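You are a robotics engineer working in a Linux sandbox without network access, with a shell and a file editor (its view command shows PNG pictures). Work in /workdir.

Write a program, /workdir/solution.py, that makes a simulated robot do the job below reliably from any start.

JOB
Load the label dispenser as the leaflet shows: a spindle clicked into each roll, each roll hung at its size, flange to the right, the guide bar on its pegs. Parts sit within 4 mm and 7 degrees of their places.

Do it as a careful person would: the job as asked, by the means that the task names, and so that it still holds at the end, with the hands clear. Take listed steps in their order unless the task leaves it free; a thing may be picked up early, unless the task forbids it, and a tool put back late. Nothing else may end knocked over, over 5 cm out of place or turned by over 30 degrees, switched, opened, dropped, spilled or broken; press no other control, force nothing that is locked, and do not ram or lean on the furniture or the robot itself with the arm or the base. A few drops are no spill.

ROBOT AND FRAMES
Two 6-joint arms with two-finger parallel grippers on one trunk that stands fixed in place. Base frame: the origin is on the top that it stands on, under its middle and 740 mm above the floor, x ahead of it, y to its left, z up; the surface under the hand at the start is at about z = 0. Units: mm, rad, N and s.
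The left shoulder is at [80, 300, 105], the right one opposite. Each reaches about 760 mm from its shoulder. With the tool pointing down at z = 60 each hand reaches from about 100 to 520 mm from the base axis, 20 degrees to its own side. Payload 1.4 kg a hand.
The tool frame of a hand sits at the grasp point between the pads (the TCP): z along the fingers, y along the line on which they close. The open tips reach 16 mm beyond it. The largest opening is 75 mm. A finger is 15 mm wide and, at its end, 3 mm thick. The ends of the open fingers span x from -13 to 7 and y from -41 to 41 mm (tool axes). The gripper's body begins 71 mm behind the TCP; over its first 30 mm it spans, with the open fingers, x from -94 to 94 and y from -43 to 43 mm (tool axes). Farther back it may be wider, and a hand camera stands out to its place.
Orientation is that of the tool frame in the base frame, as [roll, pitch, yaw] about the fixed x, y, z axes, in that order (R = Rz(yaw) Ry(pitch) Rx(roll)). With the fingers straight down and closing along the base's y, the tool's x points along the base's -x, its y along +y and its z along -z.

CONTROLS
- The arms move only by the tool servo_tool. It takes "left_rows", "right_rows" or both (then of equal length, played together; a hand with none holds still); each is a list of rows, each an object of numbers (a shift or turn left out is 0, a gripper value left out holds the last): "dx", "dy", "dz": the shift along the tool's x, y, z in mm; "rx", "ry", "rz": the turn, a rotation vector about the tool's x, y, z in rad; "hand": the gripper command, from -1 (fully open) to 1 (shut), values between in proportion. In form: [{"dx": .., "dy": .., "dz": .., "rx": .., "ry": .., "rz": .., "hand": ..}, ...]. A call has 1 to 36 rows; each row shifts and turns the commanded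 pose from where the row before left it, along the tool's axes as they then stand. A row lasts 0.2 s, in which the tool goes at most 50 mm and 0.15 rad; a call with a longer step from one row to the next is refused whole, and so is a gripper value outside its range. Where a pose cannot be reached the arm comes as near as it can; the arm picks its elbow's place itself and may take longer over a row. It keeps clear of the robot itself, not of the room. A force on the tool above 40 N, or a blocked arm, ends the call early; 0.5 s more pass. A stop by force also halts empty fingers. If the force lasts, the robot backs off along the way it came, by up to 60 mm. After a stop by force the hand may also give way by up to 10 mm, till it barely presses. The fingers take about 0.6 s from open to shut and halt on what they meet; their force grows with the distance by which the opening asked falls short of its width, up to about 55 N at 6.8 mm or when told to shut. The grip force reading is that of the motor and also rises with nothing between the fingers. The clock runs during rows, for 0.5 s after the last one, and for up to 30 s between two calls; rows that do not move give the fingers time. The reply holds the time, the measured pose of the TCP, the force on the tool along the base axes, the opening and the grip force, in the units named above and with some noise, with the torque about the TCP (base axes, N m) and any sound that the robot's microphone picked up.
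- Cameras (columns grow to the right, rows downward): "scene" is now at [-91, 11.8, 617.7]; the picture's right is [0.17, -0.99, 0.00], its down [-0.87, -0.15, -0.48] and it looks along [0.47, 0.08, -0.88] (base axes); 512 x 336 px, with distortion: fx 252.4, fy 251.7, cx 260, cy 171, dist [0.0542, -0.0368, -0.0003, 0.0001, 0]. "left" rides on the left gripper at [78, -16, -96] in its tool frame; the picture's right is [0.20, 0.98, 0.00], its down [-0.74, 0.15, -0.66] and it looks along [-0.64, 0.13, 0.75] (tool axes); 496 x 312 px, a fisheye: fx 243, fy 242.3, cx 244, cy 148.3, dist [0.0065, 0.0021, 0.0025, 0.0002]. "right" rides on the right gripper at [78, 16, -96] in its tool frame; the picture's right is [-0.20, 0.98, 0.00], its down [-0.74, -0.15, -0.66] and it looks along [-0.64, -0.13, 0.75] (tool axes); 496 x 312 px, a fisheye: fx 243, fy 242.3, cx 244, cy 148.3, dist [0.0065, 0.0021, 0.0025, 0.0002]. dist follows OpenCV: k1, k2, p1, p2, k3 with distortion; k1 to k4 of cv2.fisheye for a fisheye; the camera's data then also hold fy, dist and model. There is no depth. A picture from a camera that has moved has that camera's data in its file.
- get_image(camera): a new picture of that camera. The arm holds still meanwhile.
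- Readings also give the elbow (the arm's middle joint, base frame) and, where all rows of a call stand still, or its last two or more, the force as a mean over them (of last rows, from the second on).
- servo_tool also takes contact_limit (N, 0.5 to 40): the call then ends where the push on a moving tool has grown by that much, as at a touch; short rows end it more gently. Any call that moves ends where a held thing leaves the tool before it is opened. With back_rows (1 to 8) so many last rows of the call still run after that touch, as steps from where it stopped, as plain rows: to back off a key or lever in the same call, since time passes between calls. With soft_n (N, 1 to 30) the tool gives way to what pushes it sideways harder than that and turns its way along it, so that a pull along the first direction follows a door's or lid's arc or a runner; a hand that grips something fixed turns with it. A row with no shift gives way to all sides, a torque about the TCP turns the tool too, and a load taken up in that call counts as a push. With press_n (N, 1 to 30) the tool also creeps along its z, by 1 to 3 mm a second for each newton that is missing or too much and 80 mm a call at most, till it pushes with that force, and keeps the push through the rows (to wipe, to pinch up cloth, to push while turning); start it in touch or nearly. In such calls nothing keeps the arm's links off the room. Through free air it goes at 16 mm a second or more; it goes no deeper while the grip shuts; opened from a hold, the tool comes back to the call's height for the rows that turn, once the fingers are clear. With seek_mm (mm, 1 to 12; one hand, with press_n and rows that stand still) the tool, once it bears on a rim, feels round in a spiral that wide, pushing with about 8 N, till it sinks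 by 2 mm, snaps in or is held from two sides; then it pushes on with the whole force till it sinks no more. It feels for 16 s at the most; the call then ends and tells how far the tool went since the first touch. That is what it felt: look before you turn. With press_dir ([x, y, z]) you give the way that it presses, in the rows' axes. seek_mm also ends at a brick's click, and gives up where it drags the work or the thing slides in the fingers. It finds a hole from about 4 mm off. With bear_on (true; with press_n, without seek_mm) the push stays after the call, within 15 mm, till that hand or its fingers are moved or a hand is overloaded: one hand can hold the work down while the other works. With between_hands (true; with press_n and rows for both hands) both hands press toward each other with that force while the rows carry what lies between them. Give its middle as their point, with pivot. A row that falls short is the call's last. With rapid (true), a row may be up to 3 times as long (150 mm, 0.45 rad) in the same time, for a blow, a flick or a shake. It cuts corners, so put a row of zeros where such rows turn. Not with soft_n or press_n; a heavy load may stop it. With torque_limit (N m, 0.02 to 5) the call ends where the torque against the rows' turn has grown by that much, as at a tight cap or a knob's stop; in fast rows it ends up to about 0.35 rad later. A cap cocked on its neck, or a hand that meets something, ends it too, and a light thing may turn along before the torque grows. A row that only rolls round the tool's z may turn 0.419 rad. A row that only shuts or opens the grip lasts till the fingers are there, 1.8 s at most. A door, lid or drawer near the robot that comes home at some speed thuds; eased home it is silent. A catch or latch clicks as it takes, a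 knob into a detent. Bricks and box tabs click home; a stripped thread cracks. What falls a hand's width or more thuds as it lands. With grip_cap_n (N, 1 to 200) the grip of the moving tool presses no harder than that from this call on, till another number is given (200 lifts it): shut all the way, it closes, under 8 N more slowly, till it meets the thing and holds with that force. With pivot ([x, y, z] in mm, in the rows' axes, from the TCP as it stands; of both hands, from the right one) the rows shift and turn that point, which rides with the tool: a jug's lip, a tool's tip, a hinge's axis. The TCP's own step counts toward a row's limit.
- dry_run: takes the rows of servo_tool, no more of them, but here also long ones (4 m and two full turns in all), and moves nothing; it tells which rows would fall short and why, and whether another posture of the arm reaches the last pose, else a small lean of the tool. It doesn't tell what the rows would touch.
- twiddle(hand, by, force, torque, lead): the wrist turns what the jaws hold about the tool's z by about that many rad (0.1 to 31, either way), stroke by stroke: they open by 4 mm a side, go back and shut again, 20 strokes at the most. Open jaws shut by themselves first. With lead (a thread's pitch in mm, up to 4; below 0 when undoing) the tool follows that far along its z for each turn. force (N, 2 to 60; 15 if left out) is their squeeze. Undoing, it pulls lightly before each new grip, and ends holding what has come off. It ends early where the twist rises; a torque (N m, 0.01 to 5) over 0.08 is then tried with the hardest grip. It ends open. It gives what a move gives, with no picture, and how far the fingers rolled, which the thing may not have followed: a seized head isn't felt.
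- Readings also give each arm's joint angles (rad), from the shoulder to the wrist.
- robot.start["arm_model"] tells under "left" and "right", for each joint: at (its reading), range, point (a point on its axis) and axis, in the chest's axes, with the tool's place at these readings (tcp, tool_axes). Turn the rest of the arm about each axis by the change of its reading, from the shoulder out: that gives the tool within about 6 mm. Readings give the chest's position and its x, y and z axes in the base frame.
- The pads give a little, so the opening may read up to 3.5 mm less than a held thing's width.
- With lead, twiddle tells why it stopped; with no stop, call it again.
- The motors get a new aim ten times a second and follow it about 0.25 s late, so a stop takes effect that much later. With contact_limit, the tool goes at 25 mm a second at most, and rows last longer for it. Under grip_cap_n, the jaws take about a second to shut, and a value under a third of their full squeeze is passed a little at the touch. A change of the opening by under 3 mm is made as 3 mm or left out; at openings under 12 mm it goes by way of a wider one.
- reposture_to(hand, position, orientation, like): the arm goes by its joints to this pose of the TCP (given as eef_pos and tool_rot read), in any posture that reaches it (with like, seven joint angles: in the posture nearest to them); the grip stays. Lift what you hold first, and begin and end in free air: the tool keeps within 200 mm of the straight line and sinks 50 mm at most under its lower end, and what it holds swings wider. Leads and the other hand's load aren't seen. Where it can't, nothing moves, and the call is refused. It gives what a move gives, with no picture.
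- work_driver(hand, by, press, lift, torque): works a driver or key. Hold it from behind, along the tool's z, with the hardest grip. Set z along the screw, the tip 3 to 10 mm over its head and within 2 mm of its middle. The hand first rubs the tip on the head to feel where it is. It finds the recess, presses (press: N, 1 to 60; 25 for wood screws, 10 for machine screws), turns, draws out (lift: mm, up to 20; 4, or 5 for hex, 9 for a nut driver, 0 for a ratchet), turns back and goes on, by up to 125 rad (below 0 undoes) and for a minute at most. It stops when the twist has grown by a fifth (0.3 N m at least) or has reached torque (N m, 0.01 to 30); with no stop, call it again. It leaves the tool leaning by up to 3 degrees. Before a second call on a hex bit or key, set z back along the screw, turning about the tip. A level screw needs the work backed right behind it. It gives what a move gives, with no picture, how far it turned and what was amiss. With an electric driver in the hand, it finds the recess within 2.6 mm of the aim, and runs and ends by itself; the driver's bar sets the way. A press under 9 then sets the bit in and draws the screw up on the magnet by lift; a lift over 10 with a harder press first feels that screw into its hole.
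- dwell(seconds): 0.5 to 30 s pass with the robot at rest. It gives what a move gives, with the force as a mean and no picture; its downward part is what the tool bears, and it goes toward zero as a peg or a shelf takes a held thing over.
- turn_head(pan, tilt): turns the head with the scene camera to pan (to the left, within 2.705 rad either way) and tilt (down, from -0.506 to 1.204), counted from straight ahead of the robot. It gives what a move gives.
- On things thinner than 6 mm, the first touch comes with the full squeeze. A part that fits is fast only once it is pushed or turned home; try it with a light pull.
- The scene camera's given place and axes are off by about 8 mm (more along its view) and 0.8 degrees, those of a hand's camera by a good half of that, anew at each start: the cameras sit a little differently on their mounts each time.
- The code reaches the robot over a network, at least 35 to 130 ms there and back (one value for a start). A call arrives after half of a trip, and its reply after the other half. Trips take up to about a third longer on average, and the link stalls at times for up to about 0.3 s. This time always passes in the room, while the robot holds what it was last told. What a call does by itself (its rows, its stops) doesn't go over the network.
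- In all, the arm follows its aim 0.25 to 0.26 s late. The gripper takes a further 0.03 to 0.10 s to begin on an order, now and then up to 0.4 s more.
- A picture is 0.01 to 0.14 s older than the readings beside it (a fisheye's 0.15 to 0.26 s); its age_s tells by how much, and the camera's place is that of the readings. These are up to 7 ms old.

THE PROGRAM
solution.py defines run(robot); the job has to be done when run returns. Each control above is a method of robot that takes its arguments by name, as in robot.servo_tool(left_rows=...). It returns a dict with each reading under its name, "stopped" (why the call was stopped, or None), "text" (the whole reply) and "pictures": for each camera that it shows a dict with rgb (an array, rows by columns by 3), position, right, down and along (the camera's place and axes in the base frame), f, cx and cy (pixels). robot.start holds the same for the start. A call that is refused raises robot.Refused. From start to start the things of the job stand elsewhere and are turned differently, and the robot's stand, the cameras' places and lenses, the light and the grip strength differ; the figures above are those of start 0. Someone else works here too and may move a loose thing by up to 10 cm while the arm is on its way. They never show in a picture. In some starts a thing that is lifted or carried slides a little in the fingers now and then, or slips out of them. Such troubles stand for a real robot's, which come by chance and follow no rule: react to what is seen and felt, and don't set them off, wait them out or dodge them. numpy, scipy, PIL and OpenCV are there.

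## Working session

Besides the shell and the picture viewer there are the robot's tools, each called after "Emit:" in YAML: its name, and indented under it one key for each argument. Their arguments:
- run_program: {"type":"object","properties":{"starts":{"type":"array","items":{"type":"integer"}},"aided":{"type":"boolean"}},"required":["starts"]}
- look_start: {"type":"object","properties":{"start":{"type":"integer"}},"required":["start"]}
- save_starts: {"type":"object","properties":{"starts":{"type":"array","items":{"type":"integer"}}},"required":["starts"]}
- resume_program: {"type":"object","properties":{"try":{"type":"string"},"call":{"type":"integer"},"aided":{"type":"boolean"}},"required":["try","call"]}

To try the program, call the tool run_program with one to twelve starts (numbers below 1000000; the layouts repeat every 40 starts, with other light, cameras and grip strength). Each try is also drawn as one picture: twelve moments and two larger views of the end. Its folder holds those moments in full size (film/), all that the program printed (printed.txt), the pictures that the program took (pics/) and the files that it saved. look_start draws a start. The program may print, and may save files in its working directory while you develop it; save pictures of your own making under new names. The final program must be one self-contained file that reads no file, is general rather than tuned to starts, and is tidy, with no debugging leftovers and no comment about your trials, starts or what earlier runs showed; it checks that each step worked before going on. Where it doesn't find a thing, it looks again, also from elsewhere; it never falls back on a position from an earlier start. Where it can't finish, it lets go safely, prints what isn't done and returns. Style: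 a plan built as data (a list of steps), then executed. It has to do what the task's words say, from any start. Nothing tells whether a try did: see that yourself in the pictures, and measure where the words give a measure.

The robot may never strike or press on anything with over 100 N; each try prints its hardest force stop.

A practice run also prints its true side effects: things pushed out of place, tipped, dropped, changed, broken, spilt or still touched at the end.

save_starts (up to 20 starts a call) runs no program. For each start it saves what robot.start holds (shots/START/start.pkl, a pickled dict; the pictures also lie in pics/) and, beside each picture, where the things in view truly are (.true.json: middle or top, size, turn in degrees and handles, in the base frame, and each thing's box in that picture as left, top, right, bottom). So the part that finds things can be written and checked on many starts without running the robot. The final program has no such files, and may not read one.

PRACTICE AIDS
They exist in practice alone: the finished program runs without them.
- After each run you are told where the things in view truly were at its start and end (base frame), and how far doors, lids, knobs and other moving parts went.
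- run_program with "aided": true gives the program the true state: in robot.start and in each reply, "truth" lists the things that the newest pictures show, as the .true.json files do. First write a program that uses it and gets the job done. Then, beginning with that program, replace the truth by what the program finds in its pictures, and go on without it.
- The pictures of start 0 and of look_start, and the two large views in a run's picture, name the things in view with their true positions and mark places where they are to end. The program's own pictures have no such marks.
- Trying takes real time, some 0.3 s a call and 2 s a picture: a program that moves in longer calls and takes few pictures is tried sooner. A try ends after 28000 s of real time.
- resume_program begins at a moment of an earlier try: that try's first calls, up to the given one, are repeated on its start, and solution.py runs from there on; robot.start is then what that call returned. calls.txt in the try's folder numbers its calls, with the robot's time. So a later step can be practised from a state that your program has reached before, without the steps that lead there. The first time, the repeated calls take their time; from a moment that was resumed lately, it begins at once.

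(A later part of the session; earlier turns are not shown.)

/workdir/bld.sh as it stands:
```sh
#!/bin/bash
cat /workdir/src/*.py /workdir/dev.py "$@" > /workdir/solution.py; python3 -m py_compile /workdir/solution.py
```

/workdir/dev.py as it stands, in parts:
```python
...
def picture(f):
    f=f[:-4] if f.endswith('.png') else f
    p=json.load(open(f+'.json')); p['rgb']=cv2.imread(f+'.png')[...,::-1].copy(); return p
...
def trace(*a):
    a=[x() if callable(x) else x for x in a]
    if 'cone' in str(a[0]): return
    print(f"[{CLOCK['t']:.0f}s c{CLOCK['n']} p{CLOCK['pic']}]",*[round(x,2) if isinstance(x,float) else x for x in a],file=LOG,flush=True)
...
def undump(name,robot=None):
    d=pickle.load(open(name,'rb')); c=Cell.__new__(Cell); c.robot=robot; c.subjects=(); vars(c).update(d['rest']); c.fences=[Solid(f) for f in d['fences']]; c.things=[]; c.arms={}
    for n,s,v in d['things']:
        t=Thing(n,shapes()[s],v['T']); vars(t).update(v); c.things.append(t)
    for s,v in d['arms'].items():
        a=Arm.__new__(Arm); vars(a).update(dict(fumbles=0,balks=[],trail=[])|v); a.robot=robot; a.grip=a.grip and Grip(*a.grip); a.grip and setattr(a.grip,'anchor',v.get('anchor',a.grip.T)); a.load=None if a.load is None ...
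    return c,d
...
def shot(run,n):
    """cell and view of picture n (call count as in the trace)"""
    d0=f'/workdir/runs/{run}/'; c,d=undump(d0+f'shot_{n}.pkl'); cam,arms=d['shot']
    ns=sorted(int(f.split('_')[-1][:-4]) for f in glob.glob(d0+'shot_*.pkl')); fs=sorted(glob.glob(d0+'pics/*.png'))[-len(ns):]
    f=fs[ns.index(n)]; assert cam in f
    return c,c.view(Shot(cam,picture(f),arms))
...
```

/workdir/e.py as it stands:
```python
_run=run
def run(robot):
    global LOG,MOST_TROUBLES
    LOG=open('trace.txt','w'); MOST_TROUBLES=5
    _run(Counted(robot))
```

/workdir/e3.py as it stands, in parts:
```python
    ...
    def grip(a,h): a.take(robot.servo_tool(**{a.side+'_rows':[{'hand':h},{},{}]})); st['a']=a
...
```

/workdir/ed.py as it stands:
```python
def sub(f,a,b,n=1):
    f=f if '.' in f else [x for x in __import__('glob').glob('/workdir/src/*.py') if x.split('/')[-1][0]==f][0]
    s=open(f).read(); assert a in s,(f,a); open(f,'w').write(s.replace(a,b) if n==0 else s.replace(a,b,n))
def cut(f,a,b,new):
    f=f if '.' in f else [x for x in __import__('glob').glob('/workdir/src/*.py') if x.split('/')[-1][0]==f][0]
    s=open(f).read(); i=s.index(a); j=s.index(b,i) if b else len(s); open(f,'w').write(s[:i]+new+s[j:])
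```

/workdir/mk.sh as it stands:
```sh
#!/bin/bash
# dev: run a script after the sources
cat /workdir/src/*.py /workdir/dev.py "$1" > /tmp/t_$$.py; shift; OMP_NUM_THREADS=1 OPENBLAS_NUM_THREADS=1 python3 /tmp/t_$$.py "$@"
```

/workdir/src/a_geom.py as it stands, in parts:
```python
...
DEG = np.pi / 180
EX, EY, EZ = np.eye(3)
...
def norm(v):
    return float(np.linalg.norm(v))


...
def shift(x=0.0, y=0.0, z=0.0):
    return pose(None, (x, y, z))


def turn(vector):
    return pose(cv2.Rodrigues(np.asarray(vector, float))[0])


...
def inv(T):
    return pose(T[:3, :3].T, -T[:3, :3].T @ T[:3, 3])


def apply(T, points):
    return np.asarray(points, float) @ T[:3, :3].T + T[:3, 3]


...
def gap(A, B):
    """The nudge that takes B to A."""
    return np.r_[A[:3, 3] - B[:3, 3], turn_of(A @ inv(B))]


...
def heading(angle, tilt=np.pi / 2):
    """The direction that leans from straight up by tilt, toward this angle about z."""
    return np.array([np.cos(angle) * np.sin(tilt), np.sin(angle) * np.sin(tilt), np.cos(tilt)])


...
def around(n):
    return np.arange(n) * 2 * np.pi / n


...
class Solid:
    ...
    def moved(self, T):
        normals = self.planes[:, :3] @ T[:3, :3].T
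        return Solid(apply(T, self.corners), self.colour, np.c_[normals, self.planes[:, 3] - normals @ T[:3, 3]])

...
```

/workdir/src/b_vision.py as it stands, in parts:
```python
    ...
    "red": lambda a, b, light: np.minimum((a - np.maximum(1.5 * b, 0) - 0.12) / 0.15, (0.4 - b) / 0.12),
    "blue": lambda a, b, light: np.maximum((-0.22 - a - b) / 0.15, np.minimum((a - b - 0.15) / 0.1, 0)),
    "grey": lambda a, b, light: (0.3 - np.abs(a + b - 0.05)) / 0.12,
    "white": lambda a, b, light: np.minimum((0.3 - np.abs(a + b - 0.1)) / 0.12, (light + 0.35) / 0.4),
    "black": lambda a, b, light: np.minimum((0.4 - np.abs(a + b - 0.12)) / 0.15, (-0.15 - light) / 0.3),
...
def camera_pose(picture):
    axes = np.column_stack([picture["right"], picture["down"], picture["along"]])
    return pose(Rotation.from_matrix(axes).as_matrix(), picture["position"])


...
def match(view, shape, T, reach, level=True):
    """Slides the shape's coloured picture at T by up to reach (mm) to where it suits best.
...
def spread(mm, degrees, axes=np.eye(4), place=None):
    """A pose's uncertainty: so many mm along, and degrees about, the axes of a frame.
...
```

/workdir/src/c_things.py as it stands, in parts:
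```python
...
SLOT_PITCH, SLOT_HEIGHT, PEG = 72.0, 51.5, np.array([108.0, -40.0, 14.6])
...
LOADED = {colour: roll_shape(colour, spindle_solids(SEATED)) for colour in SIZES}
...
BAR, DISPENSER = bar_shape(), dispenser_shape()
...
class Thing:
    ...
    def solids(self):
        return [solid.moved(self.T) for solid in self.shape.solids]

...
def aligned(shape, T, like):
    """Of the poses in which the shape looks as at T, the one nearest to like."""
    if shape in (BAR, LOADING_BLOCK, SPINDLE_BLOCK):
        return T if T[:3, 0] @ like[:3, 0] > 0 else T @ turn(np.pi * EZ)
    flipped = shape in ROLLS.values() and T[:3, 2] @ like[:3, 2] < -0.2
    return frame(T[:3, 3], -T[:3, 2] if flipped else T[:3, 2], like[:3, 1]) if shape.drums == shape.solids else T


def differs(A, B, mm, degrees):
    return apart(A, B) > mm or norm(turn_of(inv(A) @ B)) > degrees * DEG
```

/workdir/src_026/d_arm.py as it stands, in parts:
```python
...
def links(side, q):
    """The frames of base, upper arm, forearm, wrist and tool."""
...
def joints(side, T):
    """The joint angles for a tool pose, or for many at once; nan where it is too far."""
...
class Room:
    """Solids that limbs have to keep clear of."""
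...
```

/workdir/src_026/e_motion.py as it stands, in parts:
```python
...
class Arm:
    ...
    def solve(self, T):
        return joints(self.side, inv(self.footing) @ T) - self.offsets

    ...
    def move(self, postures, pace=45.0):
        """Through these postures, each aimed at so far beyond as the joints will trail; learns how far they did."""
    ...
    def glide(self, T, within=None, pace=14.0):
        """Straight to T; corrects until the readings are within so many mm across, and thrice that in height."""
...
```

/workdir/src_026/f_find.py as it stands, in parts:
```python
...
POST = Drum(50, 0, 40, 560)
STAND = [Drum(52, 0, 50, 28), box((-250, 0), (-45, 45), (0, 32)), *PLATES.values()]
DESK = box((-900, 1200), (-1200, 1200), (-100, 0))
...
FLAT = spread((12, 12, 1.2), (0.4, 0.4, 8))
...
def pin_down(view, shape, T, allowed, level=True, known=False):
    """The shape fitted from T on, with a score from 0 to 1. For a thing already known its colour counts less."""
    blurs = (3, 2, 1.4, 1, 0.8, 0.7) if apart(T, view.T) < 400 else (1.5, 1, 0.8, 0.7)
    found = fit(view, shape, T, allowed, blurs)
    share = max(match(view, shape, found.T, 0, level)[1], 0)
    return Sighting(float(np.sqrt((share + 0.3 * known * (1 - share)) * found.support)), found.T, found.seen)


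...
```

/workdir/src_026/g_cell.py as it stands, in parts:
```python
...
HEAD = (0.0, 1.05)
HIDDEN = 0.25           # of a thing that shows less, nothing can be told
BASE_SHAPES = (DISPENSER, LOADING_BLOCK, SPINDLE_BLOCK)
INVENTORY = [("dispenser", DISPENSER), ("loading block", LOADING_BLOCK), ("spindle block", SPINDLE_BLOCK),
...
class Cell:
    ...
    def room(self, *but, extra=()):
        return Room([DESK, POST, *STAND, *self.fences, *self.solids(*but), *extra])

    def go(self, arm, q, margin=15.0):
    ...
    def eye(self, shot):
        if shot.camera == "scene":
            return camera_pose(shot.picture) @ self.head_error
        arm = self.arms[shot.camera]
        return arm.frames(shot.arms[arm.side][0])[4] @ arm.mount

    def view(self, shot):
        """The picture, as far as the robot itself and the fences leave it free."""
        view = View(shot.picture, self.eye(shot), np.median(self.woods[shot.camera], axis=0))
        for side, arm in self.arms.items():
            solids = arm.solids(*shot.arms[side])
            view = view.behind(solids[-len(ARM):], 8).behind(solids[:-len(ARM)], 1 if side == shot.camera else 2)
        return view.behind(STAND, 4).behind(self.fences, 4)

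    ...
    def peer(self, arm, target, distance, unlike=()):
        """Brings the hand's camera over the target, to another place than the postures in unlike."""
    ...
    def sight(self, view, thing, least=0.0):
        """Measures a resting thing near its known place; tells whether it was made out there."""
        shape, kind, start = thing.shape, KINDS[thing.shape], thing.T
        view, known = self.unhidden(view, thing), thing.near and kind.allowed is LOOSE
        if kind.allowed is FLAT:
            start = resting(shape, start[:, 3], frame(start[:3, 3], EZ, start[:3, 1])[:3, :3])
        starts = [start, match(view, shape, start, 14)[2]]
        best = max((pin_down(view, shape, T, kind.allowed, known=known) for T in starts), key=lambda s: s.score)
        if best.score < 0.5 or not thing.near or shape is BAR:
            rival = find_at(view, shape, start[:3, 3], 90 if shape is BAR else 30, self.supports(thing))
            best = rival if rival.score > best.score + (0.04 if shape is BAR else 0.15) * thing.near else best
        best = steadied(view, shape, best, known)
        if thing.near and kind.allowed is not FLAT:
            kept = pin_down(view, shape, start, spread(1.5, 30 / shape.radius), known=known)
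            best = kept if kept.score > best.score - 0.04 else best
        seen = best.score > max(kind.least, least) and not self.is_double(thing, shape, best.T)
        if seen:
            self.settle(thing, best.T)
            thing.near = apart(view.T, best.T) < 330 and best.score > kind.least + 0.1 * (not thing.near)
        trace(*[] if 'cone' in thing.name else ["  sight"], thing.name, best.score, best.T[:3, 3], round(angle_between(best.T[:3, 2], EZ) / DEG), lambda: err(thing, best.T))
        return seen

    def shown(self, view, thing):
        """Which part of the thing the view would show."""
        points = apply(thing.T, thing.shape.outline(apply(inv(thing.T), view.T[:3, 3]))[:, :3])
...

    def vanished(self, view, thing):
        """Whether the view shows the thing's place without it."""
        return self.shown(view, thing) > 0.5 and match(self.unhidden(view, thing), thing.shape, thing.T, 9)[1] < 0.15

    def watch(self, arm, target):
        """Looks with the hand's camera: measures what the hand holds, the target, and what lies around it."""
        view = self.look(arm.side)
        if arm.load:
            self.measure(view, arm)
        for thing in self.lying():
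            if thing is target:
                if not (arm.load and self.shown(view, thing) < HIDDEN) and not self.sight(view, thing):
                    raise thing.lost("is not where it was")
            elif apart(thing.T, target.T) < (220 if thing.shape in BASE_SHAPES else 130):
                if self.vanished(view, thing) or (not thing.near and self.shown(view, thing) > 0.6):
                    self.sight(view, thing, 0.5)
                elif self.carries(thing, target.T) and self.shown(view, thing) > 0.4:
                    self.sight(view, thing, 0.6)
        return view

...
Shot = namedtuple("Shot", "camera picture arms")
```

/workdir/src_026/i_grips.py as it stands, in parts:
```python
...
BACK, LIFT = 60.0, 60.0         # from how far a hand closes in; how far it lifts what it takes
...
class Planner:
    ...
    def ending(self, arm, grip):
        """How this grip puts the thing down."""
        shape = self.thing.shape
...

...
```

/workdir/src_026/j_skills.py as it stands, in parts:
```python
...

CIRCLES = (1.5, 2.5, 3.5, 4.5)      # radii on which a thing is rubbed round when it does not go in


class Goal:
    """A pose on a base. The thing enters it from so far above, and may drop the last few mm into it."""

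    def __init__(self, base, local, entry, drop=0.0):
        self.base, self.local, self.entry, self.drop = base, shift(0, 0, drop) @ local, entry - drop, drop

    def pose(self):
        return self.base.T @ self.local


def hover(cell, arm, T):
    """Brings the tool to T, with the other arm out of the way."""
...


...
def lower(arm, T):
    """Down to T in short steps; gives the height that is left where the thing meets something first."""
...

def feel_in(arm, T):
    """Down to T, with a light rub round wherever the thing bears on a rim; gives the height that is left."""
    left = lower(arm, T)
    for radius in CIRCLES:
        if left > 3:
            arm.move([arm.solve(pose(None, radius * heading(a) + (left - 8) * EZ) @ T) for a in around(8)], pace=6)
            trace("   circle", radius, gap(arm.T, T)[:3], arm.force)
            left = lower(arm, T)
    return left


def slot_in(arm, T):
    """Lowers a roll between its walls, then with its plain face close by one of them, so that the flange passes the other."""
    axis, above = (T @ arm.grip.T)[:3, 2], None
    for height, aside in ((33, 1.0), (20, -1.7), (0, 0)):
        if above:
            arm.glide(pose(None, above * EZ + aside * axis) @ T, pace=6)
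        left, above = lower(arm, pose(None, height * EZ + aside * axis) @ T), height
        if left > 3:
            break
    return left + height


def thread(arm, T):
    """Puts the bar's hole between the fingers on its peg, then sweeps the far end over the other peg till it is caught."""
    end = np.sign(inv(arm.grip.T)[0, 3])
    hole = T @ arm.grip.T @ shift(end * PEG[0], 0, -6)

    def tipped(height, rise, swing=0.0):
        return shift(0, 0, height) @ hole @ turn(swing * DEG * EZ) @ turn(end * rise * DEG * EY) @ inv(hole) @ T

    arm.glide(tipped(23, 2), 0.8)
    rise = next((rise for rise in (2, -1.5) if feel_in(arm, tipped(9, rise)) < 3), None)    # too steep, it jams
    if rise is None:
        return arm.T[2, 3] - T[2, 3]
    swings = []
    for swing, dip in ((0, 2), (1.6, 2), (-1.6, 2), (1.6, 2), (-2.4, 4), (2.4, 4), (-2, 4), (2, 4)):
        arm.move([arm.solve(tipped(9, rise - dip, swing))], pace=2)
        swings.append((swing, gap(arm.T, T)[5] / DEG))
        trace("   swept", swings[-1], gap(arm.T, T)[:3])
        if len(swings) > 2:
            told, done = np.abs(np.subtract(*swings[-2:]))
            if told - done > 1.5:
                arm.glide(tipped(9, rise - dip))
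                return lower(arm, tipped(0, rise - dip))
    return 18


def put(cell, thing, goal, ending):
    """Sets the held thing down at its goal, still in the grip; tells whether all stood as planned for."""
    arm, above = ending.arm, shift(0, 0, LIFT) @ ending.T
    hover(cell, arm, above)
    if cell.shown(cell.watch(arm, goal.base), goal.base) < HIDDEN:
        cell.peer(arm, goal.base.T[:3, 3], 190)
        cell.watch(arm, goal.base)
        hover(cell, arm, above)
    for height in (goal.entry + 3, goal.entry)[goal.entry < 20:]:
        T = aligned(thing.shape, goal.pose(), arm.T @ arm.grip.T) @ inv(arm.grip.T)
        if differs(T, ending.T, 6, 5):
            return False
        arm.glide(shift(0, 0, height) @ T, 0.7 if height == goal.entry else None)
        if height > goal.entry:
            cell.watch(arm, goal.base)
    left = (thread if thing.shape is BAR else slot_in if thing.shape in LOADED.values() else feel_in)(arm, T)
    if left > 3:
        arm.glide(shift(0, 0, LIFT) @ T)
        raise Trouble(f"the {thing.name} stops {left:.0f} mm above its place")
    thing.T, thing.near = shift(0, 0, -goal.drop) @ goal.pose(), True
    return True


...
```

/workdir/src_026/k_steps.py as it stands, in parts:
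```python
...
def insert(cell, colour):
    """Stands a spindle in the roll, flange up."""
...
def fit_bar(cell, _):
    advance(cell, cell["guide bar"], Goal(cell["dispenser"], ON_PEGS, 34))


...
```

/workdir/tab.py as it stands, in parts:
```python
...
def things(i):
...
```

```bash
cd /workdir && python3 - <<'E'
import sys; sys.path.insert(0,'/workdir')
from ed import *
sub('b','''    "blue": lambda a, b, light: np.maximum((-0.22 - a - b) / 0.15, np.minimum((a - b - 0.15) / 0.1, 0)),
''','''    "blue": lambda a, b, light: np.maximum((-0.22 - a - b) / 0.15,
                                           np.minimum(np.maximum((a - b - 0.15) / 0.1, (-1.1 - light) / 0.2), 0)),
''')
sub('g','''        return Room([DESK, POST, *STAND, *self.fences, *self.solids(*but), *extra])
''','''        """All but these things. Where one of them is seen a little under the desk, the desk goes down with it."""
        level = min([0.0] + [apply(thing.T, thing.shape.corners)[:, 2].min() for thing in but if thing.T is not None])
        return Room([DESK.moved(shift(0, 0, max(level, -3))), POST, *STAND, *self.fences, *self.solids(*but), *extra])
''')
sub('g','''            kept = pin_down(view, shape, start, spread(1.5, 30 / shape.radius), known=known)
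            best = kept if kept.score > best.score - 0.04 else best
''','''            kept = max((pin_down(view, shape, T, spread(2, 30 / shape.radius), known=known)
                        for T in (start, match(view, shape, start, 8, False)[2])), key=lambda s: s.score)
            best = kept if kept.score > best.score - 0.06 else best
''')
sub('g','''    def vanished(self''','''    def hides(self, view, thing):
        """Whether the view shows too little of a small thing to tell anything."""
        return thing.shape not in BASE_SHAPES and self.shown(view, thing) < 0.25

    def vanished(self''')
sub('g','''HIDDEN = 0.25           # of a thing that shows less, nothing can be told
''','')
sub('g','self.shown(view, thing) < HIDDEN)','self.hides(view, thing))')
cut('j','CIRCLES =','\n\nclass Goal','''PECKS = np.array([(0, 0), (1, 0), (-1, 0), (0.5, 0.87), (-0.5, -0.87), (-0.5, 0.87), (0.5, -0.87),
                  (1.5, 0.87), (-1.5, -0.87), (-1.5, 0.87), (1.5, -0.87), (2, 0), (-2, 0), (0, 1.73), (0, -1.73)])
''')
cut('j','def feel_in','def slot_in','''def feel_in(arm, T, asides):
    """Down to T; while the thing bears on a rim, lifts it and tries a little aside. Gives the height left, and where."""
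    left = 0.0
    for aside in asides:
        if left:
            arm.glide(pose(None, aside + (left + 4) * EZ) @ T, 0.7, 6)
        left = lower(arm, pose(None, aside) @ T)
        trace("   peck", aside, left)
        if left < 3:
            break
    return left, aside


def drop_in(arm, T):
    return feel_in(arm, T, 3.5 * PECKS[:7] @ np.eye(2, 3))[0]


''')
cut('j','def thread','def put','''def thread(arm, T):
    """Puts the bar's hole between the fingers on its peg, then sweeps the far end over the other peg till it is caught."""
    end = np.sign(inv(arm.grip.T)[0, 3])
    hole = T @ arm.grip.T @ shift(end * PEG[0], 0, -6)

    def tipped(height, rise, swing=0.0):
        return shift(0, 0, height) @ hole @ turn(swing * DEG * EZ) @ turn(end * rise * DEG * EY) @ inv(hole) @ T

    arm.glide(tipped(23, 2), 0.7)
    left, aside = feel_in(arm, tipped(9, 2), 2.5 * PECKS @ hole[:3, :2].T)
    if left > 3:
        return left + 9
    hole, T, swings = pose(None, aside) @ hole, pose(None, aside) @ T, []
    for swing, rise in ((0, 0), (1.6, 0), (-1.6, 0), (1.6, 0), (-2.4, -2), (2.4, -2), (-2, -2), (2, -2)):
        arm.move([arm.solve(tipped(9, rise, swing))], pace=2)
        swings.append((swing, gap(arm.T, T)[5] / DEG))
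        trace("   swept", swings[-1], gap(arm.T, T)[:3])
        if len(swings) > 2:
            told, done = np.abs(np.subtract(*swings[-2:]))
            if told - done > 1.5:
                arm.glide(tipped(9, rise))
                return lower(arm, tipped(0, rise))
    return 18


''')
cut('j','''    if cell.shown(cell.watch(arm, goal.base)''','''    if left > 3:
        arm.glide(shift(0, 0, LIFT) @ T)''','''    if cell.hides(cell.watch(arm, goal.base), goal.base):
        cell.peer(arm, goal.base.T[:3, 3], 190)
        cell.watch(arm, goal.base)
        hover(cell, arm, above)
    for looks in range(4):
        T = aligned(thing.shape, goal.pose(), arm.T @ arm.grip.T) @ inv(arm.grip.T)
        if differs(T, ending.T, 6, 5):
            return False
        if goal.entry < 20 or looks == 3 or (looks and norm(gap(T, arm.T)[:2]) < 1.8):
            break
        arm.glide(shift(0, 0, goal.entry + 3) @ T, 1.2)
        cell.watch(arm, goal.base)
    arm.glide(shift(0, 0, goal.entry) @ T, 0.7)
    left = (thread if thing.shape is BAR else slot_in if thing.shape in LOADED.values() else drop_in)(arm, T)
''')
sub('k','ON_PEGS, 34)','ON_PEGS, 27)')
E
sed -n '/^def put/,/^def set_aside/p' src/j_skills.py
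cat > t.py <<'E'
c,d=undump('/workdir/runs/026_start14/shot_473.pkl')
a=c.arms['right']
for f in ('/workdir/runs/027_start14/pics/542_right.png',glob.glob('/workdir/runs/028_start14/pics/*right.png')[0]):
    p=picture(f)
    nominal=inv(links('right',a.first)[4])@camera_pose(picture('/workdir/shots/14/pics/000_right.png'))
    a.q=joints('right',camera_pose(p)@inv(nominal))
    v=c.view(Shot('right',p,{s:(x.q,x.width) for s,x in c.arms.items()}))
    D0=c['dispenser'].T.copy()
    for dx in ((0,0),(4,0),(-4,0),(0,4),(0,-4),(4,4),(-4,-4),(-4,4),(4,-4)):
        c['dispenser'].T=shift(*dx)@D0; c.sight(v,c['dispenser']); 
    c['dispenser'].T=D0
c,v=shot('026_start5',475); c.sight(v,c['blue roll']); good=c['blue roll'].T
for n in (414,417,445,448,482):
    c,v=shot('026_start5',n); c['blue roll'].T=good; c['blue roll'].near=True; c.sight(v,c['blue roll'])
E
./mk.sh t.py
```

```text
def put(cell, thing, goal, ending):
    """Sets the held thing down at its goal, still in the grip; tells whether all stood as planned for."""
    arm, above = ending.arm, shift(0, 0, LIFT) @ ending.T
    hover(cell, arm, above)
    if cell.hides(cell.watch(arm, goal.base), goal.base):
        cell.peer(arm, goal.base.T[:3, 3], 190)
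        cell.watch(arm, goal.base)
        hover(cell, arm, above)
    for looks in range(4):
        T = aligned(thing.shape, goal.pose(), arm.T @ arm.grip.T) @ inv(arm.grip.T)
        if differs(T, ending.T, 6, 5):
            return False
        if goal.entry < 20 or looks == 3 or (looks and norm(gap(T, arm.T)[:2]) < 1.8):
            break
        arm.glide(shift(0, 0, goal.entry + 3) @ T, 1.2)
        cell.watch(arm, goal.base)
    arm.glide(shift(0, 0, goal.entry) @ T, 0.7)
    left = (thread if thing.shape is BAR else slot_in if thing.shape in LOADED.values() else drop_in)(arm, T)
    if left > 3:
        arm.glide(shift(0, 0, LIFT) @ T)
        raise Trouble(f"the {thing.name} stops {left:.0f} mm above its place")
    thing.T, thing.near = shift(0, 0, -goal.drop) @ goal.pose(), True
    return True


def set_aside(cell, arm):
[0s c0 p0]   sight dispenser 0.75 [289.18 -80.4    0.51] 0 
[0s c0 p0]   sight dispenser 0.78 [289.2  -80.39   0.51] 0 
[0s c0 p0]   sight dispenser 0.77 [289.12 -80.48   0.65] 0 
[0s c0 p0]   sight dispenser 0.79 [289.15 -80.51   0.67] 0 
[0s c0 p0]   sight dispenser 0.78 [289.15 -80.45   0.61] 0 
[0s c0 p0]   sight dispenser 0.75 [288.9  -80.63   0.82] 0 
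[0s c0 p0]   sight dispenser 0.52 [288.8  -85.85   0.74] 0 
[0s c0 p0]   sight dispenser 0.73 [288.9  -80.62   0.82] 0 
[0s c0 p0]   sight dispenser 0.76 [289.15 -80.49   0.68] 0 
[0s c0 p0]   sight dispenser 0.71 [286.52 -79.18   0.16] 0 
[0s c0 p0]   sight dispenser 0.68 [286.61 -79.09   0.04] 0 
[0s c0 p0]   sight dispenser 0.63 [286.71 -79.    -0.09] 0 
[0s c0 p0]   sight dispenser 0.62 [286.7  -78.99  -0.12] 0 
[0s c0 p0]   sight dispenser 0.62 [286.74 -79.01  -0.07] 0 
[0s c0 p0]   sight dispenser 0.57 [286.71 -79.    -0.07] 0 
[0s c0 p0]   sight dispenser 0.58 [286.82 -79.01  -0.09] 0 
[0s c0 p0]   sight dispenser 0.55 [286.77 -79.    -0.04] 0 
[0s c0 p0]   sight dispenser 0.55 [286.74 -78.96  -0.05] 0 
[0s c0 p0]   sight blue roll 0.79 [156.72 270.18  24.29] 33 
[0s c0 p0]   sight blue roll 0.77 [150.92 271.34  29.8 ] 26 
[0s c0 p0]   sight blue roll 0.76 [154.79 270.71  26.81] 33 
[0s c0 p0]   sight blue roll 0.74 [147.75 274.49  29.63] 23 
[0s c0 p0]   sight blue roll 0.7 [154.57 270.52  26.73] 33 
[0s c0 p0]   sight blue roll 0.7 [154.66 270.66  26.81] 33 
```

```bash
cd /workdir && python3 - <<'E'
import sys; sys.path.insert(0,'/workdir')
from ed import *
sub('g','match(view, shape, start, 8, False)[2])), key=lambda s: s.score)\n            best = kept','match(view, shape, start, 14, False)[2])), key=lambda s: s.score)\n            best = kept')
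sub('g','''        starts = [start, match(view, shape, start, 14)[2]]
''','''        starts = [start, match(view, shape, start, 14)[2]]
        starts += [pose(None, 5 * heading(a)) @ start for a in around(4) if kind.allowed is FLAT and thing.near]
''')
E
./mk.sh t.py | tail -15; ./bld.sh e.py
```

```text
[0s c0 p0]   sight dispenser 0.68 [286.54 -79.17   0.15] 0 
[0s c0 p0]   sight dispenser 0.66 [286.62 -79.07  -0.  ] 0 
[0s c0 p0]   sight dispenser 0.61 [286.69 -79.    -0.1 ] 0 
[0s c0 p0]   sight dispenser 0.59 [286.72 -78.98  -0.1 ] 0 
[0s c0 p0]   sight dispenser 0.6 [286.74 -79.    -0.07] 0 
[0s c0 p0]   sight dispenser 0.54 [286.71 -78.97  -0.03] 0 
[0s c0 p0]   sight dispenser 0.55 [286.74 -78.97  -0.07] 0 
[0s c0 p0]   sight dispenser 0.54 [286.79 -79.01  -0.02] 0 
[0s c0 p0]   sight dispenser 0.54 [286.75 -79.01  -0.02] 0 
[0s c0 p0]   sight blue roll 0.79 [156.72 270.18  24.29] 33 
[0s c0 p0]   sight blue roll 0.77 [150.92 271.34  29.8 ] 26 
[0s c0 p0]   sight blue roll 0.76 [154.79 270.71  26.81] 33 
[0s c0 p0]   sight blue roll 0.74 [147.75 274.49  29.63] 23 
[0s c0 p0]   sight blue roll 0.7 [154.57 270.52  26.73] 33 
[0s c0 p0]   sight blue roll 0.7 [154.66 270.66  26.81] 33 
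```

Emit:
run_program:
  starts: [2,14,5,0,3,15,16,17]
  aided: true

```text
start 2: the program ran to its end; ended at 873 s after 518 calls; force stops 0; side effects: none; picture: runs/029_start2/film.png
truly, at the start (base frame, mm): dispenser base middle [317.0, 125.0, 32.0], turned -88.0 degrees; label roll middle [347.0, 437.0, 10.0], turned 2.0 degrees; label roll middle [373.0, 295.0, 20.0], turned -87.0 degrees; label roll middle [265.0, 435.0, 10.0], turned 81.0 degrees; guide bar middle [139.0, 126.0, 6.0], turned -118.0 degrees; roll spindle middle [133.0, -78.0, 28.0], turned 98.0 degrees; roll spindle middle [212.0, -67.0, 28.0], turned 98.0 degrees; roll spindle middle [392.0, -63.0, 15.0], turned -49.0 degrees; cone dish middle [399.0, -305.0, 6.0], turned -90.0 degrees; cone holder middle [400.0, -222.0, 21.0], turned -90.0 degrees; cone dish middle [307.0, -305.0, 6.0], turned -90.0 degrees; cone holder middle [315.0, -222.0, 21.0], turned -90.0 degrees; loading block middle [294.0, 346.0, 9.0], turned -89.0 degrees; cone holder middle [230.0, -222.0, 21.0], turned -90.0 degrees; thread stand leaflet middle [584.0, -400.0, 133.0], turned -90.0 degrees; cone dish middle [215.0, -305.0, 6.0], turned -90.0 degrees
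truly, at the end (base frame, mm): dispenser base middle [317.0, 125.0, 32.0], turned -88.0 degrees; label roll middle [328.0, 200.0, 52.0], turned -178.0 degrees; label roll middle [330.0, 128.0, 52.0], turned 2.0 degrees; label roll middle [332.0, 55.0, 52.0], turned -178.0 degrees; guide bar middle [290.0, 124.0, 21.0], turned -88.0 degrees; roll spindle middle [333.0, 53.0, 52.0], turned -178.0 degrees; roll spindle middle [330.0, 127.0, 52.0], turned 2.0 degrees; roll spindle middle [328.0, 198.0, 52.0], turned 2.0 degrees
hang roll M at its size: the white roll is not made out in the left hand
The dispenser is loaded.

start 14: the program ran to its end; ended at 1109 s after 658 calls; force stops 0; side effects: none; picture: runs/029_start14/film.png
truly, at the start (base frame, mm): dispenser base middle [276.0, -80.0, 32.0], turned -94.0 degrees; label roll middle [211.0, 113.0, 28.0], turned 175.0 degrees; label roll middle [387.0, 241.0, 10.0], turned 38.0 degrees; label roll middle [253.0, 236.0, 10.0], turned -45.0 degrees; guide bar middle [139.0, -58.0, 6.0], turned -112.0 degrees; roll spindle middle [196.0, -279.0, 28.0], turned 91.0 degrees; roll spindle middle [276.0, -278.0, 28.0], turned 91.0 degrees; roll spindle middle [418.0, -54.0, 15.0], turned 28.0 degrees; cone holder middle [400.0, -422.0, 21.0], turned -90.0 degrees; spindle block middle [276.0, -278.0, 9.0], turned -89.0 degrees; cone holder middle [315.0, -422.0, 21.0], turned -90.0 degrees; cone holder middle [230.0, -422.0, 21.0], turned -90.0 degrees; cone dish middle [399.0, -505.0, 6.0], turned -90.0 degrees; loading block middle [245.0, 136.0, 9.0], turned -85.0 degrees; cone dish middle [307.0, -505.0, 6.0], turned -90.0 degrees; cone dish middle [215.0, -505.0, 6.0], turned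 -90.0 degrees
truly, at the end (base frame, mm): dispenser base middle [320.0, -43.0, 32.0], turned -96.0 degrees; label roll middle [340.0, 30.0, 52.0], turned -6.0 degrees; label roll middle [332.0, -42.0, 52.0], turned 174.0 degrees; label roll middle [326.0, -114.0, 52.0], turned -6.0 degrees; guide bar middle [293.0, -40.0, 21.0], turned -96.0 degrees; roll spindle middle [325.0, -115.0, 52.0], turned -6.0 degrees; roll spindle middle [332.0, -44.0, 52.0], turned -6.0 degrees; roll spindle middle [339.0, 29.0, 52.0], turned -6.0 degrees
stand a spindle in roll L: the right hand is held back
stand a spindle in roll XL: the right hand is held back
The dispenser is loaded.

start 5: the program ran to its end; ended at 871 s after 504 calls; force stops 0; side effects: none; picture: runs/029_start5/film.png
truly, at the start (base frame, mm): dispenser base middle [245.0, -35.0, 32.0], turned -90.0 degrees; label roll middle [273.0, 243.0, 28.0], turned -88.0 degrees; label roll middle [374.0, 67.0, 10.0], turned -151.0 degrees; label roll middle [157.0, 269.0, 24.0], turned 100.0 degrees; guide bar middle [94.0, 59.0, 6.0], turned 99.0 degrees; roll spindle middle [316.0, -269.0, 15.0], turned 21.0 degrees; roll spindle middle [260.0, -200.0, 28.0], turned 90.0 degrees; roll spindle middle [340.0, -200.0, 28.0], turned 90.0 degrees; cone holder middle [350.0, -372.0, 21.0], turned -90.0 degrees; loading block middle [273.0, 243.0, 9.0], turned -88.0 degrees; cone holder middle [265.0, -372.0, 21.0], turned -90.0 degrees; spindle block middle [260.0, -200.0, 9.0], turned -90.0 degrees; cone dish middle [349.0, -455.0, 6.0], turned -90.0 degrees; cone dish middle [257.0, -455.0, 6.0], turned -90.0 degrees; cone holder middle [180.0, -372.0, 21.0], turned -90.0 degrees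; label dispenser leaflet middle [529.0, 59.0, 133.0], turned -90.0 degrees
truly, at the end (base frame, mm): dispenser base middle [245.0, -35.0, 32.0], turned -90.0 degrees; label roll middle [257.0, 38.0, 52.0], turned -180.0 degrees; label roll middle [257.0, -33.0, 52.0], turned -180.0 degrees; label roll middle [156.0, 270.0, 23.0], turned 100.0 degrees; guide bar middle [94.0, 59.0, 6.0], turned 99.0 degrees; roll spindle middle [316.0, -269.0, 15.0], turned 21.0 degrees; roll spindle middle [257.0, 36.0, 52.0], turned 0.0 degrees; roll spindle middle [257.0, -35.0, 52.0], turned 0.0 degrees
lay roll XL on the loading block: the right hand is held back
lay roll XL on the loading block: no grip serves to move the blue roll
lay roll XL on the loading block: the right hand is held back
lay roll XL on the loading block: the right hand is held back
lay roll XL on the loading block: the right hand is held back
lay roll XL on the loading block: the right hand is held back
Not done: lay roll XL on the loading block; stand a spindle in roll XL; click the spindle into roll XL; hang roll XL at its size; put the guide bar on its pegs; check the work, with the hands clear

start 0: the program ran to its end; ended at 865 s after 513 calls; force stops 0; side effects: none; picture: runs/029_start0/film.png
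truly, at the start (base frame, mm): dispenser base middle [290.0, 24.0, 32.0], turned -86.0 degrees; label roll middle [257.0, 266.0, 28.0], turned -78.0 degrees; label roll middle [432.0, 170.0, 10.0], turned 10.0 degrees; label roll middle [179.0, 250.0, 28.0], turned 22.0 degrees; guide bar middle [156.0, 67.0, 6.0], turned 112.0 degrees; roll spindle middle [299.0, -214.0, 15.0], turned 105.0 degrees; roll spindle middle [429.0, -271.0, 15.0], turned -68.0 degrees; roll spindle middle [427.0, -34.0, 15.0], turned -33.0 degrees; cone holder middle [400.0, -322.0, 21.0], turned -90.0 degrees; cone holder middle [315.0, -322.0, 21.0], turned -90.0 degrees; cone dish middle [399.0, -405.0, 6.0], turned -90.0 degrees; loading block middle [257.0, 266.0, 9.0], turned -78.0 degrees; cone dish middle [307.0, -405.0, 6.0], turned -90.0 degrees; cone holder middle [230.0, -322.0, 21.0], turned -90.0 degrees; spindle block middle [310.0, -150.0, 9.0], turned -90.0 degrees; cone dish middle [215.0, -405.0, 6.0], turned -90.0 degrees
truly, at the end (base frame, mm): dispenser base middle [290.0, 24.0, 32.0], turned -86.0 degrees; label roll middle [297.0, 99.0, 52.0], turned 4.0 degrees; label roll middle [303.0, 27.0, 52.0], turned 4.0 degrees; label roll middle [307.0, -44.0, 52.0], turned -176.0 degrees; guide bar middle [262.0, 22.0, 21.0], turned 94.0 degrees; roll spindle middle [303.0, 26.0, 52.0], turned 4.0 degrees; roll spindle middle [307.0, -46.0, 52.0], turned 4.0 degrees; roll spindle middle [297.0, 97.0, 52.0], turned 4.0 degrees
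put the guide bar on its pegs: the right arm was stopped: stopped in row 6 (right hand): the held thing left the tool; the commanded pose is now the measured one
The dispenser is loaded.

start 3: the program ran to its end; ended at 914 s after 549 calls; force stops 0; side effects: none; picture: runs/029_start3/film.png
truly, at the start (base frame, mm): dispenser base middle [332.0, -29.0, 32.0], turned -94.0 degrees; label roll middle [204.0, 304.0, 10.0], turned 104.0 degrees; label roll middle [286.0, 243.0, 25.0], turned 80.0 degrees; label roll middle [128.0, 196.0, 28.0], turned -114.0 degrees; guide bar middle [172.0, -63.0, 6.0], turned 106.0 degrees; roll spindle middle [183.0, -247.0, 28.0], turned 90.0 degrees; roll spindle middle [263.0, -247.0, 28.0], turned 90.0 degrees; roll spindle middle [343.0, -247.0, 28.0], turned 90.0 degrees; cone holder middle [350.0, -372.0, 21.0], turned -90.0 degrees; spindle block middle [263.0, -247.0, 9.0], turned -90.0 degrees; cone holder middle [265.0, -372.0, 21.0], turned -90.0 degrees; cone dish middle [349.0, -455.0, 6.0], turned -90.0 degrees; loading block middle [235.0, 199.0, 9.0], turned -85.0 degrees; cone dish middle [257.0, -455.0, 6.0], turned -90.0 degrees; cone holder middle [180.0, -372.0, 21.0], turned -90.0 degrees; thread stand leaflet middle [534.0, -550.0, 133.0], turned -90.0 degrees
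truly, at the end (base frame, mm): dispenser base middle [332.0, -29.0, 32.0], turned -94.0 degrees; label roll middle [349.0, 43.0, 52.0], turned 176.0 degrees; label roll middle [344.0, -28.0, 52.0], turned 176.0 degrees; label roll middle [338.0, -99.0, 52.0], turned -4.0 degrees; guide bar middle [304.0, -27.0, 21.0], turned 86.0 degrees; roll spindle middle [343.0, -30.0, 52.0], turned -4.0 degrees; roll spindle middle [349.0, 41.0, 52.0], turned -4.0 degrees; roll spindle middle [338.0, -101.0, 52.0], turned -4.0 degrees
stand a spindle in roll M: the right hand is held back
The dispenser is loaded.

start 15: the program ran to its end; ended at 596 s after 292 calls; force stops 0; side effects: none; picture: runs/029_start15/film.png
truly, at the start (base frame, mm): dispenser base middle [280.0, 38.0, 32.0], turned -93.0 degrees; label roll middle [296.0, 340.0, 10.0], turned -148.0 degrees; label roll middle [356.0, 225.0, 28.0], turned -36.0 degrees; label roll middle [220.0, 227.0, 28.0], turned 39.0 degrees; guide bar middle [130.0, 6.0, 6.0], turned -89.0 degrees; roll spindle middle [147.0, -200.0, 28.0], turned 105.0 degrees; roll spindle middle [225.0, -180.0, 28.0], turned 105.0 degrees; roll spindle middle [421.0, -3.0, 15.0], turned -28.0 degrees; cone holder middle [400.0, -322.0, 21.0], turned -90.0 degrees; cone holder middle [315.0, -322.0, 21.0], turned -90.0 degrees; loading block middle [313.0, 248.0, 9.0], turned -93.0 degrees; cone dish middle [399.0, -405.0, 6.0], turned -90.0 degrees; cone dish middle [307.0, -405.0, 6.0], turned -90.0 degrees; cone holder middle [230.0, -322.0, 21.0], turned -90.0 degrees; spindle block middle [225.0, -180.0, 9.0], turned -75.0 degrees; cone dish middle [215.0, -405.0, 6.0], turned -90.0 degrees
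truly, at the end (base frame, mm): dispenser base middle [280.0, 38.0, 32.0], turned -93.0 degrees; label roll middle [390.0, -95.0, 23.0], turned 169.0 degrees; label roll middle [332.0, 419.0, 10.0], turned -128.0 degrees; label roll middle [220.0, 227.0, 28.0], turned 39.0 degrees; guide bar middle [130.0, 6.0, 6.0], turned -89.0 degrees; roll spindle middle [147.0, -200.0, 28.0], turned 105.0 degrees; roll spindle middle [225.0, -180.0, 28.0], turned 105.0 degrees; roll spindle middle [390.0, -94.0, 24.0], turned 19.0 degrees
lay roll M on the loading block: the white roll is not where it was
hang roll M at its size: the dispenser is not where it was
hang roll M at its size: the dispenser is not where it was
hang roll M at its size: the white roll is not where it was
hang roll M at its size: the white roll is not where it was
hang roll M at its size: the white roll is not where it was
Not done: hang roll M at its size; lay roll L on the loading block; stand a spindle in roll L; click the spindle into roll L; hang roll L at its size; lay roll XL on the loading block; stand a spindle in roll XL; click the spindle into roll XL; hang roll XL at its size; put the guide bar on its pegs; check the work, with the hands clear

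start 16: the program ran to its end; ended at 297 s after 132 calls; force stops 0; side effects: none; picture: runs/029_start16/film.png
truly, at the start (base frame, mm): dispenser base middle [288.0, -50.0, 32.0], turned -90.0 degrees; label roll middle [331.0, 136.0, 28.0], turned 16.0 degrees; label roll middle [384.0, 236.0, 10.0], turned 159.0 degrees; label roll middle [216.0, 243.0, 10.0], turned -54.0 degrees; guide bar middle [113.0, -51.0, 6.0], turned 85.0 degrees; roll spindle middle [222.0, -250.0, 28.0], turned 83.0 degrees; roll spindle middle [301.0, -260.0, 28.0], turned 83.0 degrees; roll spindle middle [416.0, -158.0, 15.0], turned -4.0 degrees; spindle block middle [301.0, -260.0, 9.0], turned -97.0 degrees; cone holder middle [400.0, -422.0, 21.0], turned -90.0 degrees; cone holder middle [315.0, -422.0, 21.0], turned -90.0 degrees; loading block middle [276.0, 148.0, 9.0], turned -91.0 degrees; cone holder middle [230.0, -422.0, 21.0], turned -90.0 degrees; cone dish middle [399.0, -505.0, 6.0], turned -90.0 degrees; cone dish middle [307.0, -505.0, 6.0], turned -90.0 degrees; label dispenser leaflet middle [561.0, -54.0, 133.0], turned -91.0 degrees
truly, at the end (base frame, mm): dispenser base middle [288.0, -50.0, 32.0], turned -90.0 degrees; label roll middle [331.0, 136.0, 28.0], turned 16.0 degrees; label roll middle [384.0, 236.0, 10.0], turned 159.0 degrees; label roll middle [216.0, 243.0, 10.0], turned -54.0 degrees; guide bar middle [113.0, -51.0, 6.0], turned 85.0 degrees; roll spindle middle [222.0, -250.0, 28.0], turned 83.0 degrees; roll spindle middle [301.0, -260.0, 28.0], turned 83.0 degrees; roll spindle middle [416.0, -158.0, 15.0], turned -4.0 degrees
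lay roll M on the loading block: no grip serves to move the white roll
lay roll M on the loading block: the left camera cannot be brought over the place
lay roll M on the loading block: no grip serves to move the white roll
lay roll M on the loading block: no grip serves to move the white roll
lay roll M on the loading block: no grip serves to move the white roll
lay roll M on the loading block: no grip serves to move the white roll
Not done: lay roll M on the loading block; stand a spindle in roll M; click the spindle into roll M; hang roll M at its size; lay roll L on the loading block; stand a spindle in roll L; click the spindle into roll L; hang roll L at its size; lay roll XL on the loading block; stand a spindle in roll XL; click the spindle into roll XL; hang roll XL at its size; put the guide bar on its pegs; check the work, with the hands clear

start 17: the program ran to its end; ended at 915 s after 521 calls; force stops 1, the hardest at 40 N; side effects: none; picture: runs/029_start17/film.png
truly, at the start (base frame, mm): dispenser base middle [288.0, -67.0, 32.0], turned -96.0 degrees; label roll middle [335.0, 115.0, 25.0], turned -92.0 degrees; label roll middle [416.0, 155.0, 28.0], turned -134.0 degrees; label roll middle [229.0, 176.0, 23.0], turned -122.0 degrees; guide bar middle [142.0, -60.0, 6.0], turned -97.0 degrees; roll spindle middle [165.0, -237.0, 28.0], turned 88.0 degrees; roll spindle middle [245.0, -240.0, 28.0], turned 88.0 degrees; roll spindle middle [415.0, -63.0, 15.0], turned -19.0 degrees; cone holder middle [400.0, -422.0, 21.0], turned -90.0 degrees; cone holder middle [315.0, -422.0, 21.0], turned -90.0 degrees; spindle block middle [245.0, -240.0, 9.0], turned -92.0 degrees; loading block middle [317.0, 152.0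, 9.0], turned -76.0 degrees; cone holder middle [230.0, -422.0, 21.0], turned -90.0 degrees; cone dish middle [399.0, -505.0, 6.0], turned -90.0 degrees; cone dish middle [307.0, -505.0, 6.0], turned -90.0 degrees; cone dish middle [215.0, -505.0, 6.0], turned -90.0 degrees
truly, at the end (base frame, mm): dispenser base middle [232.0, -54.0, 32.0], turned -93.0 degrees; label roll middle [249.0, 18.0, 52.0], turned 177.0 degrees; label roll middle [245.0, -54.0, 52.0], turned 176.0 degrees; label roll middle [240.0, -127.0, 52.0], turned 177.0 degrees; guide bar middle [204.0, -53.0, 21.0], turned -93.0 degrees; roll spindle middle [240.0, -128.0, 52.0], turned -3.0 degrees; roll spindle middle [244.0, -56.0, 52.0], turned -4.0 degrees; roll spindle middle [249.0, 16.0, 52.0], turned -3.0 degrees
hang roll M at its size: the dispenser is not where it was
The dispenser is loaded.
```

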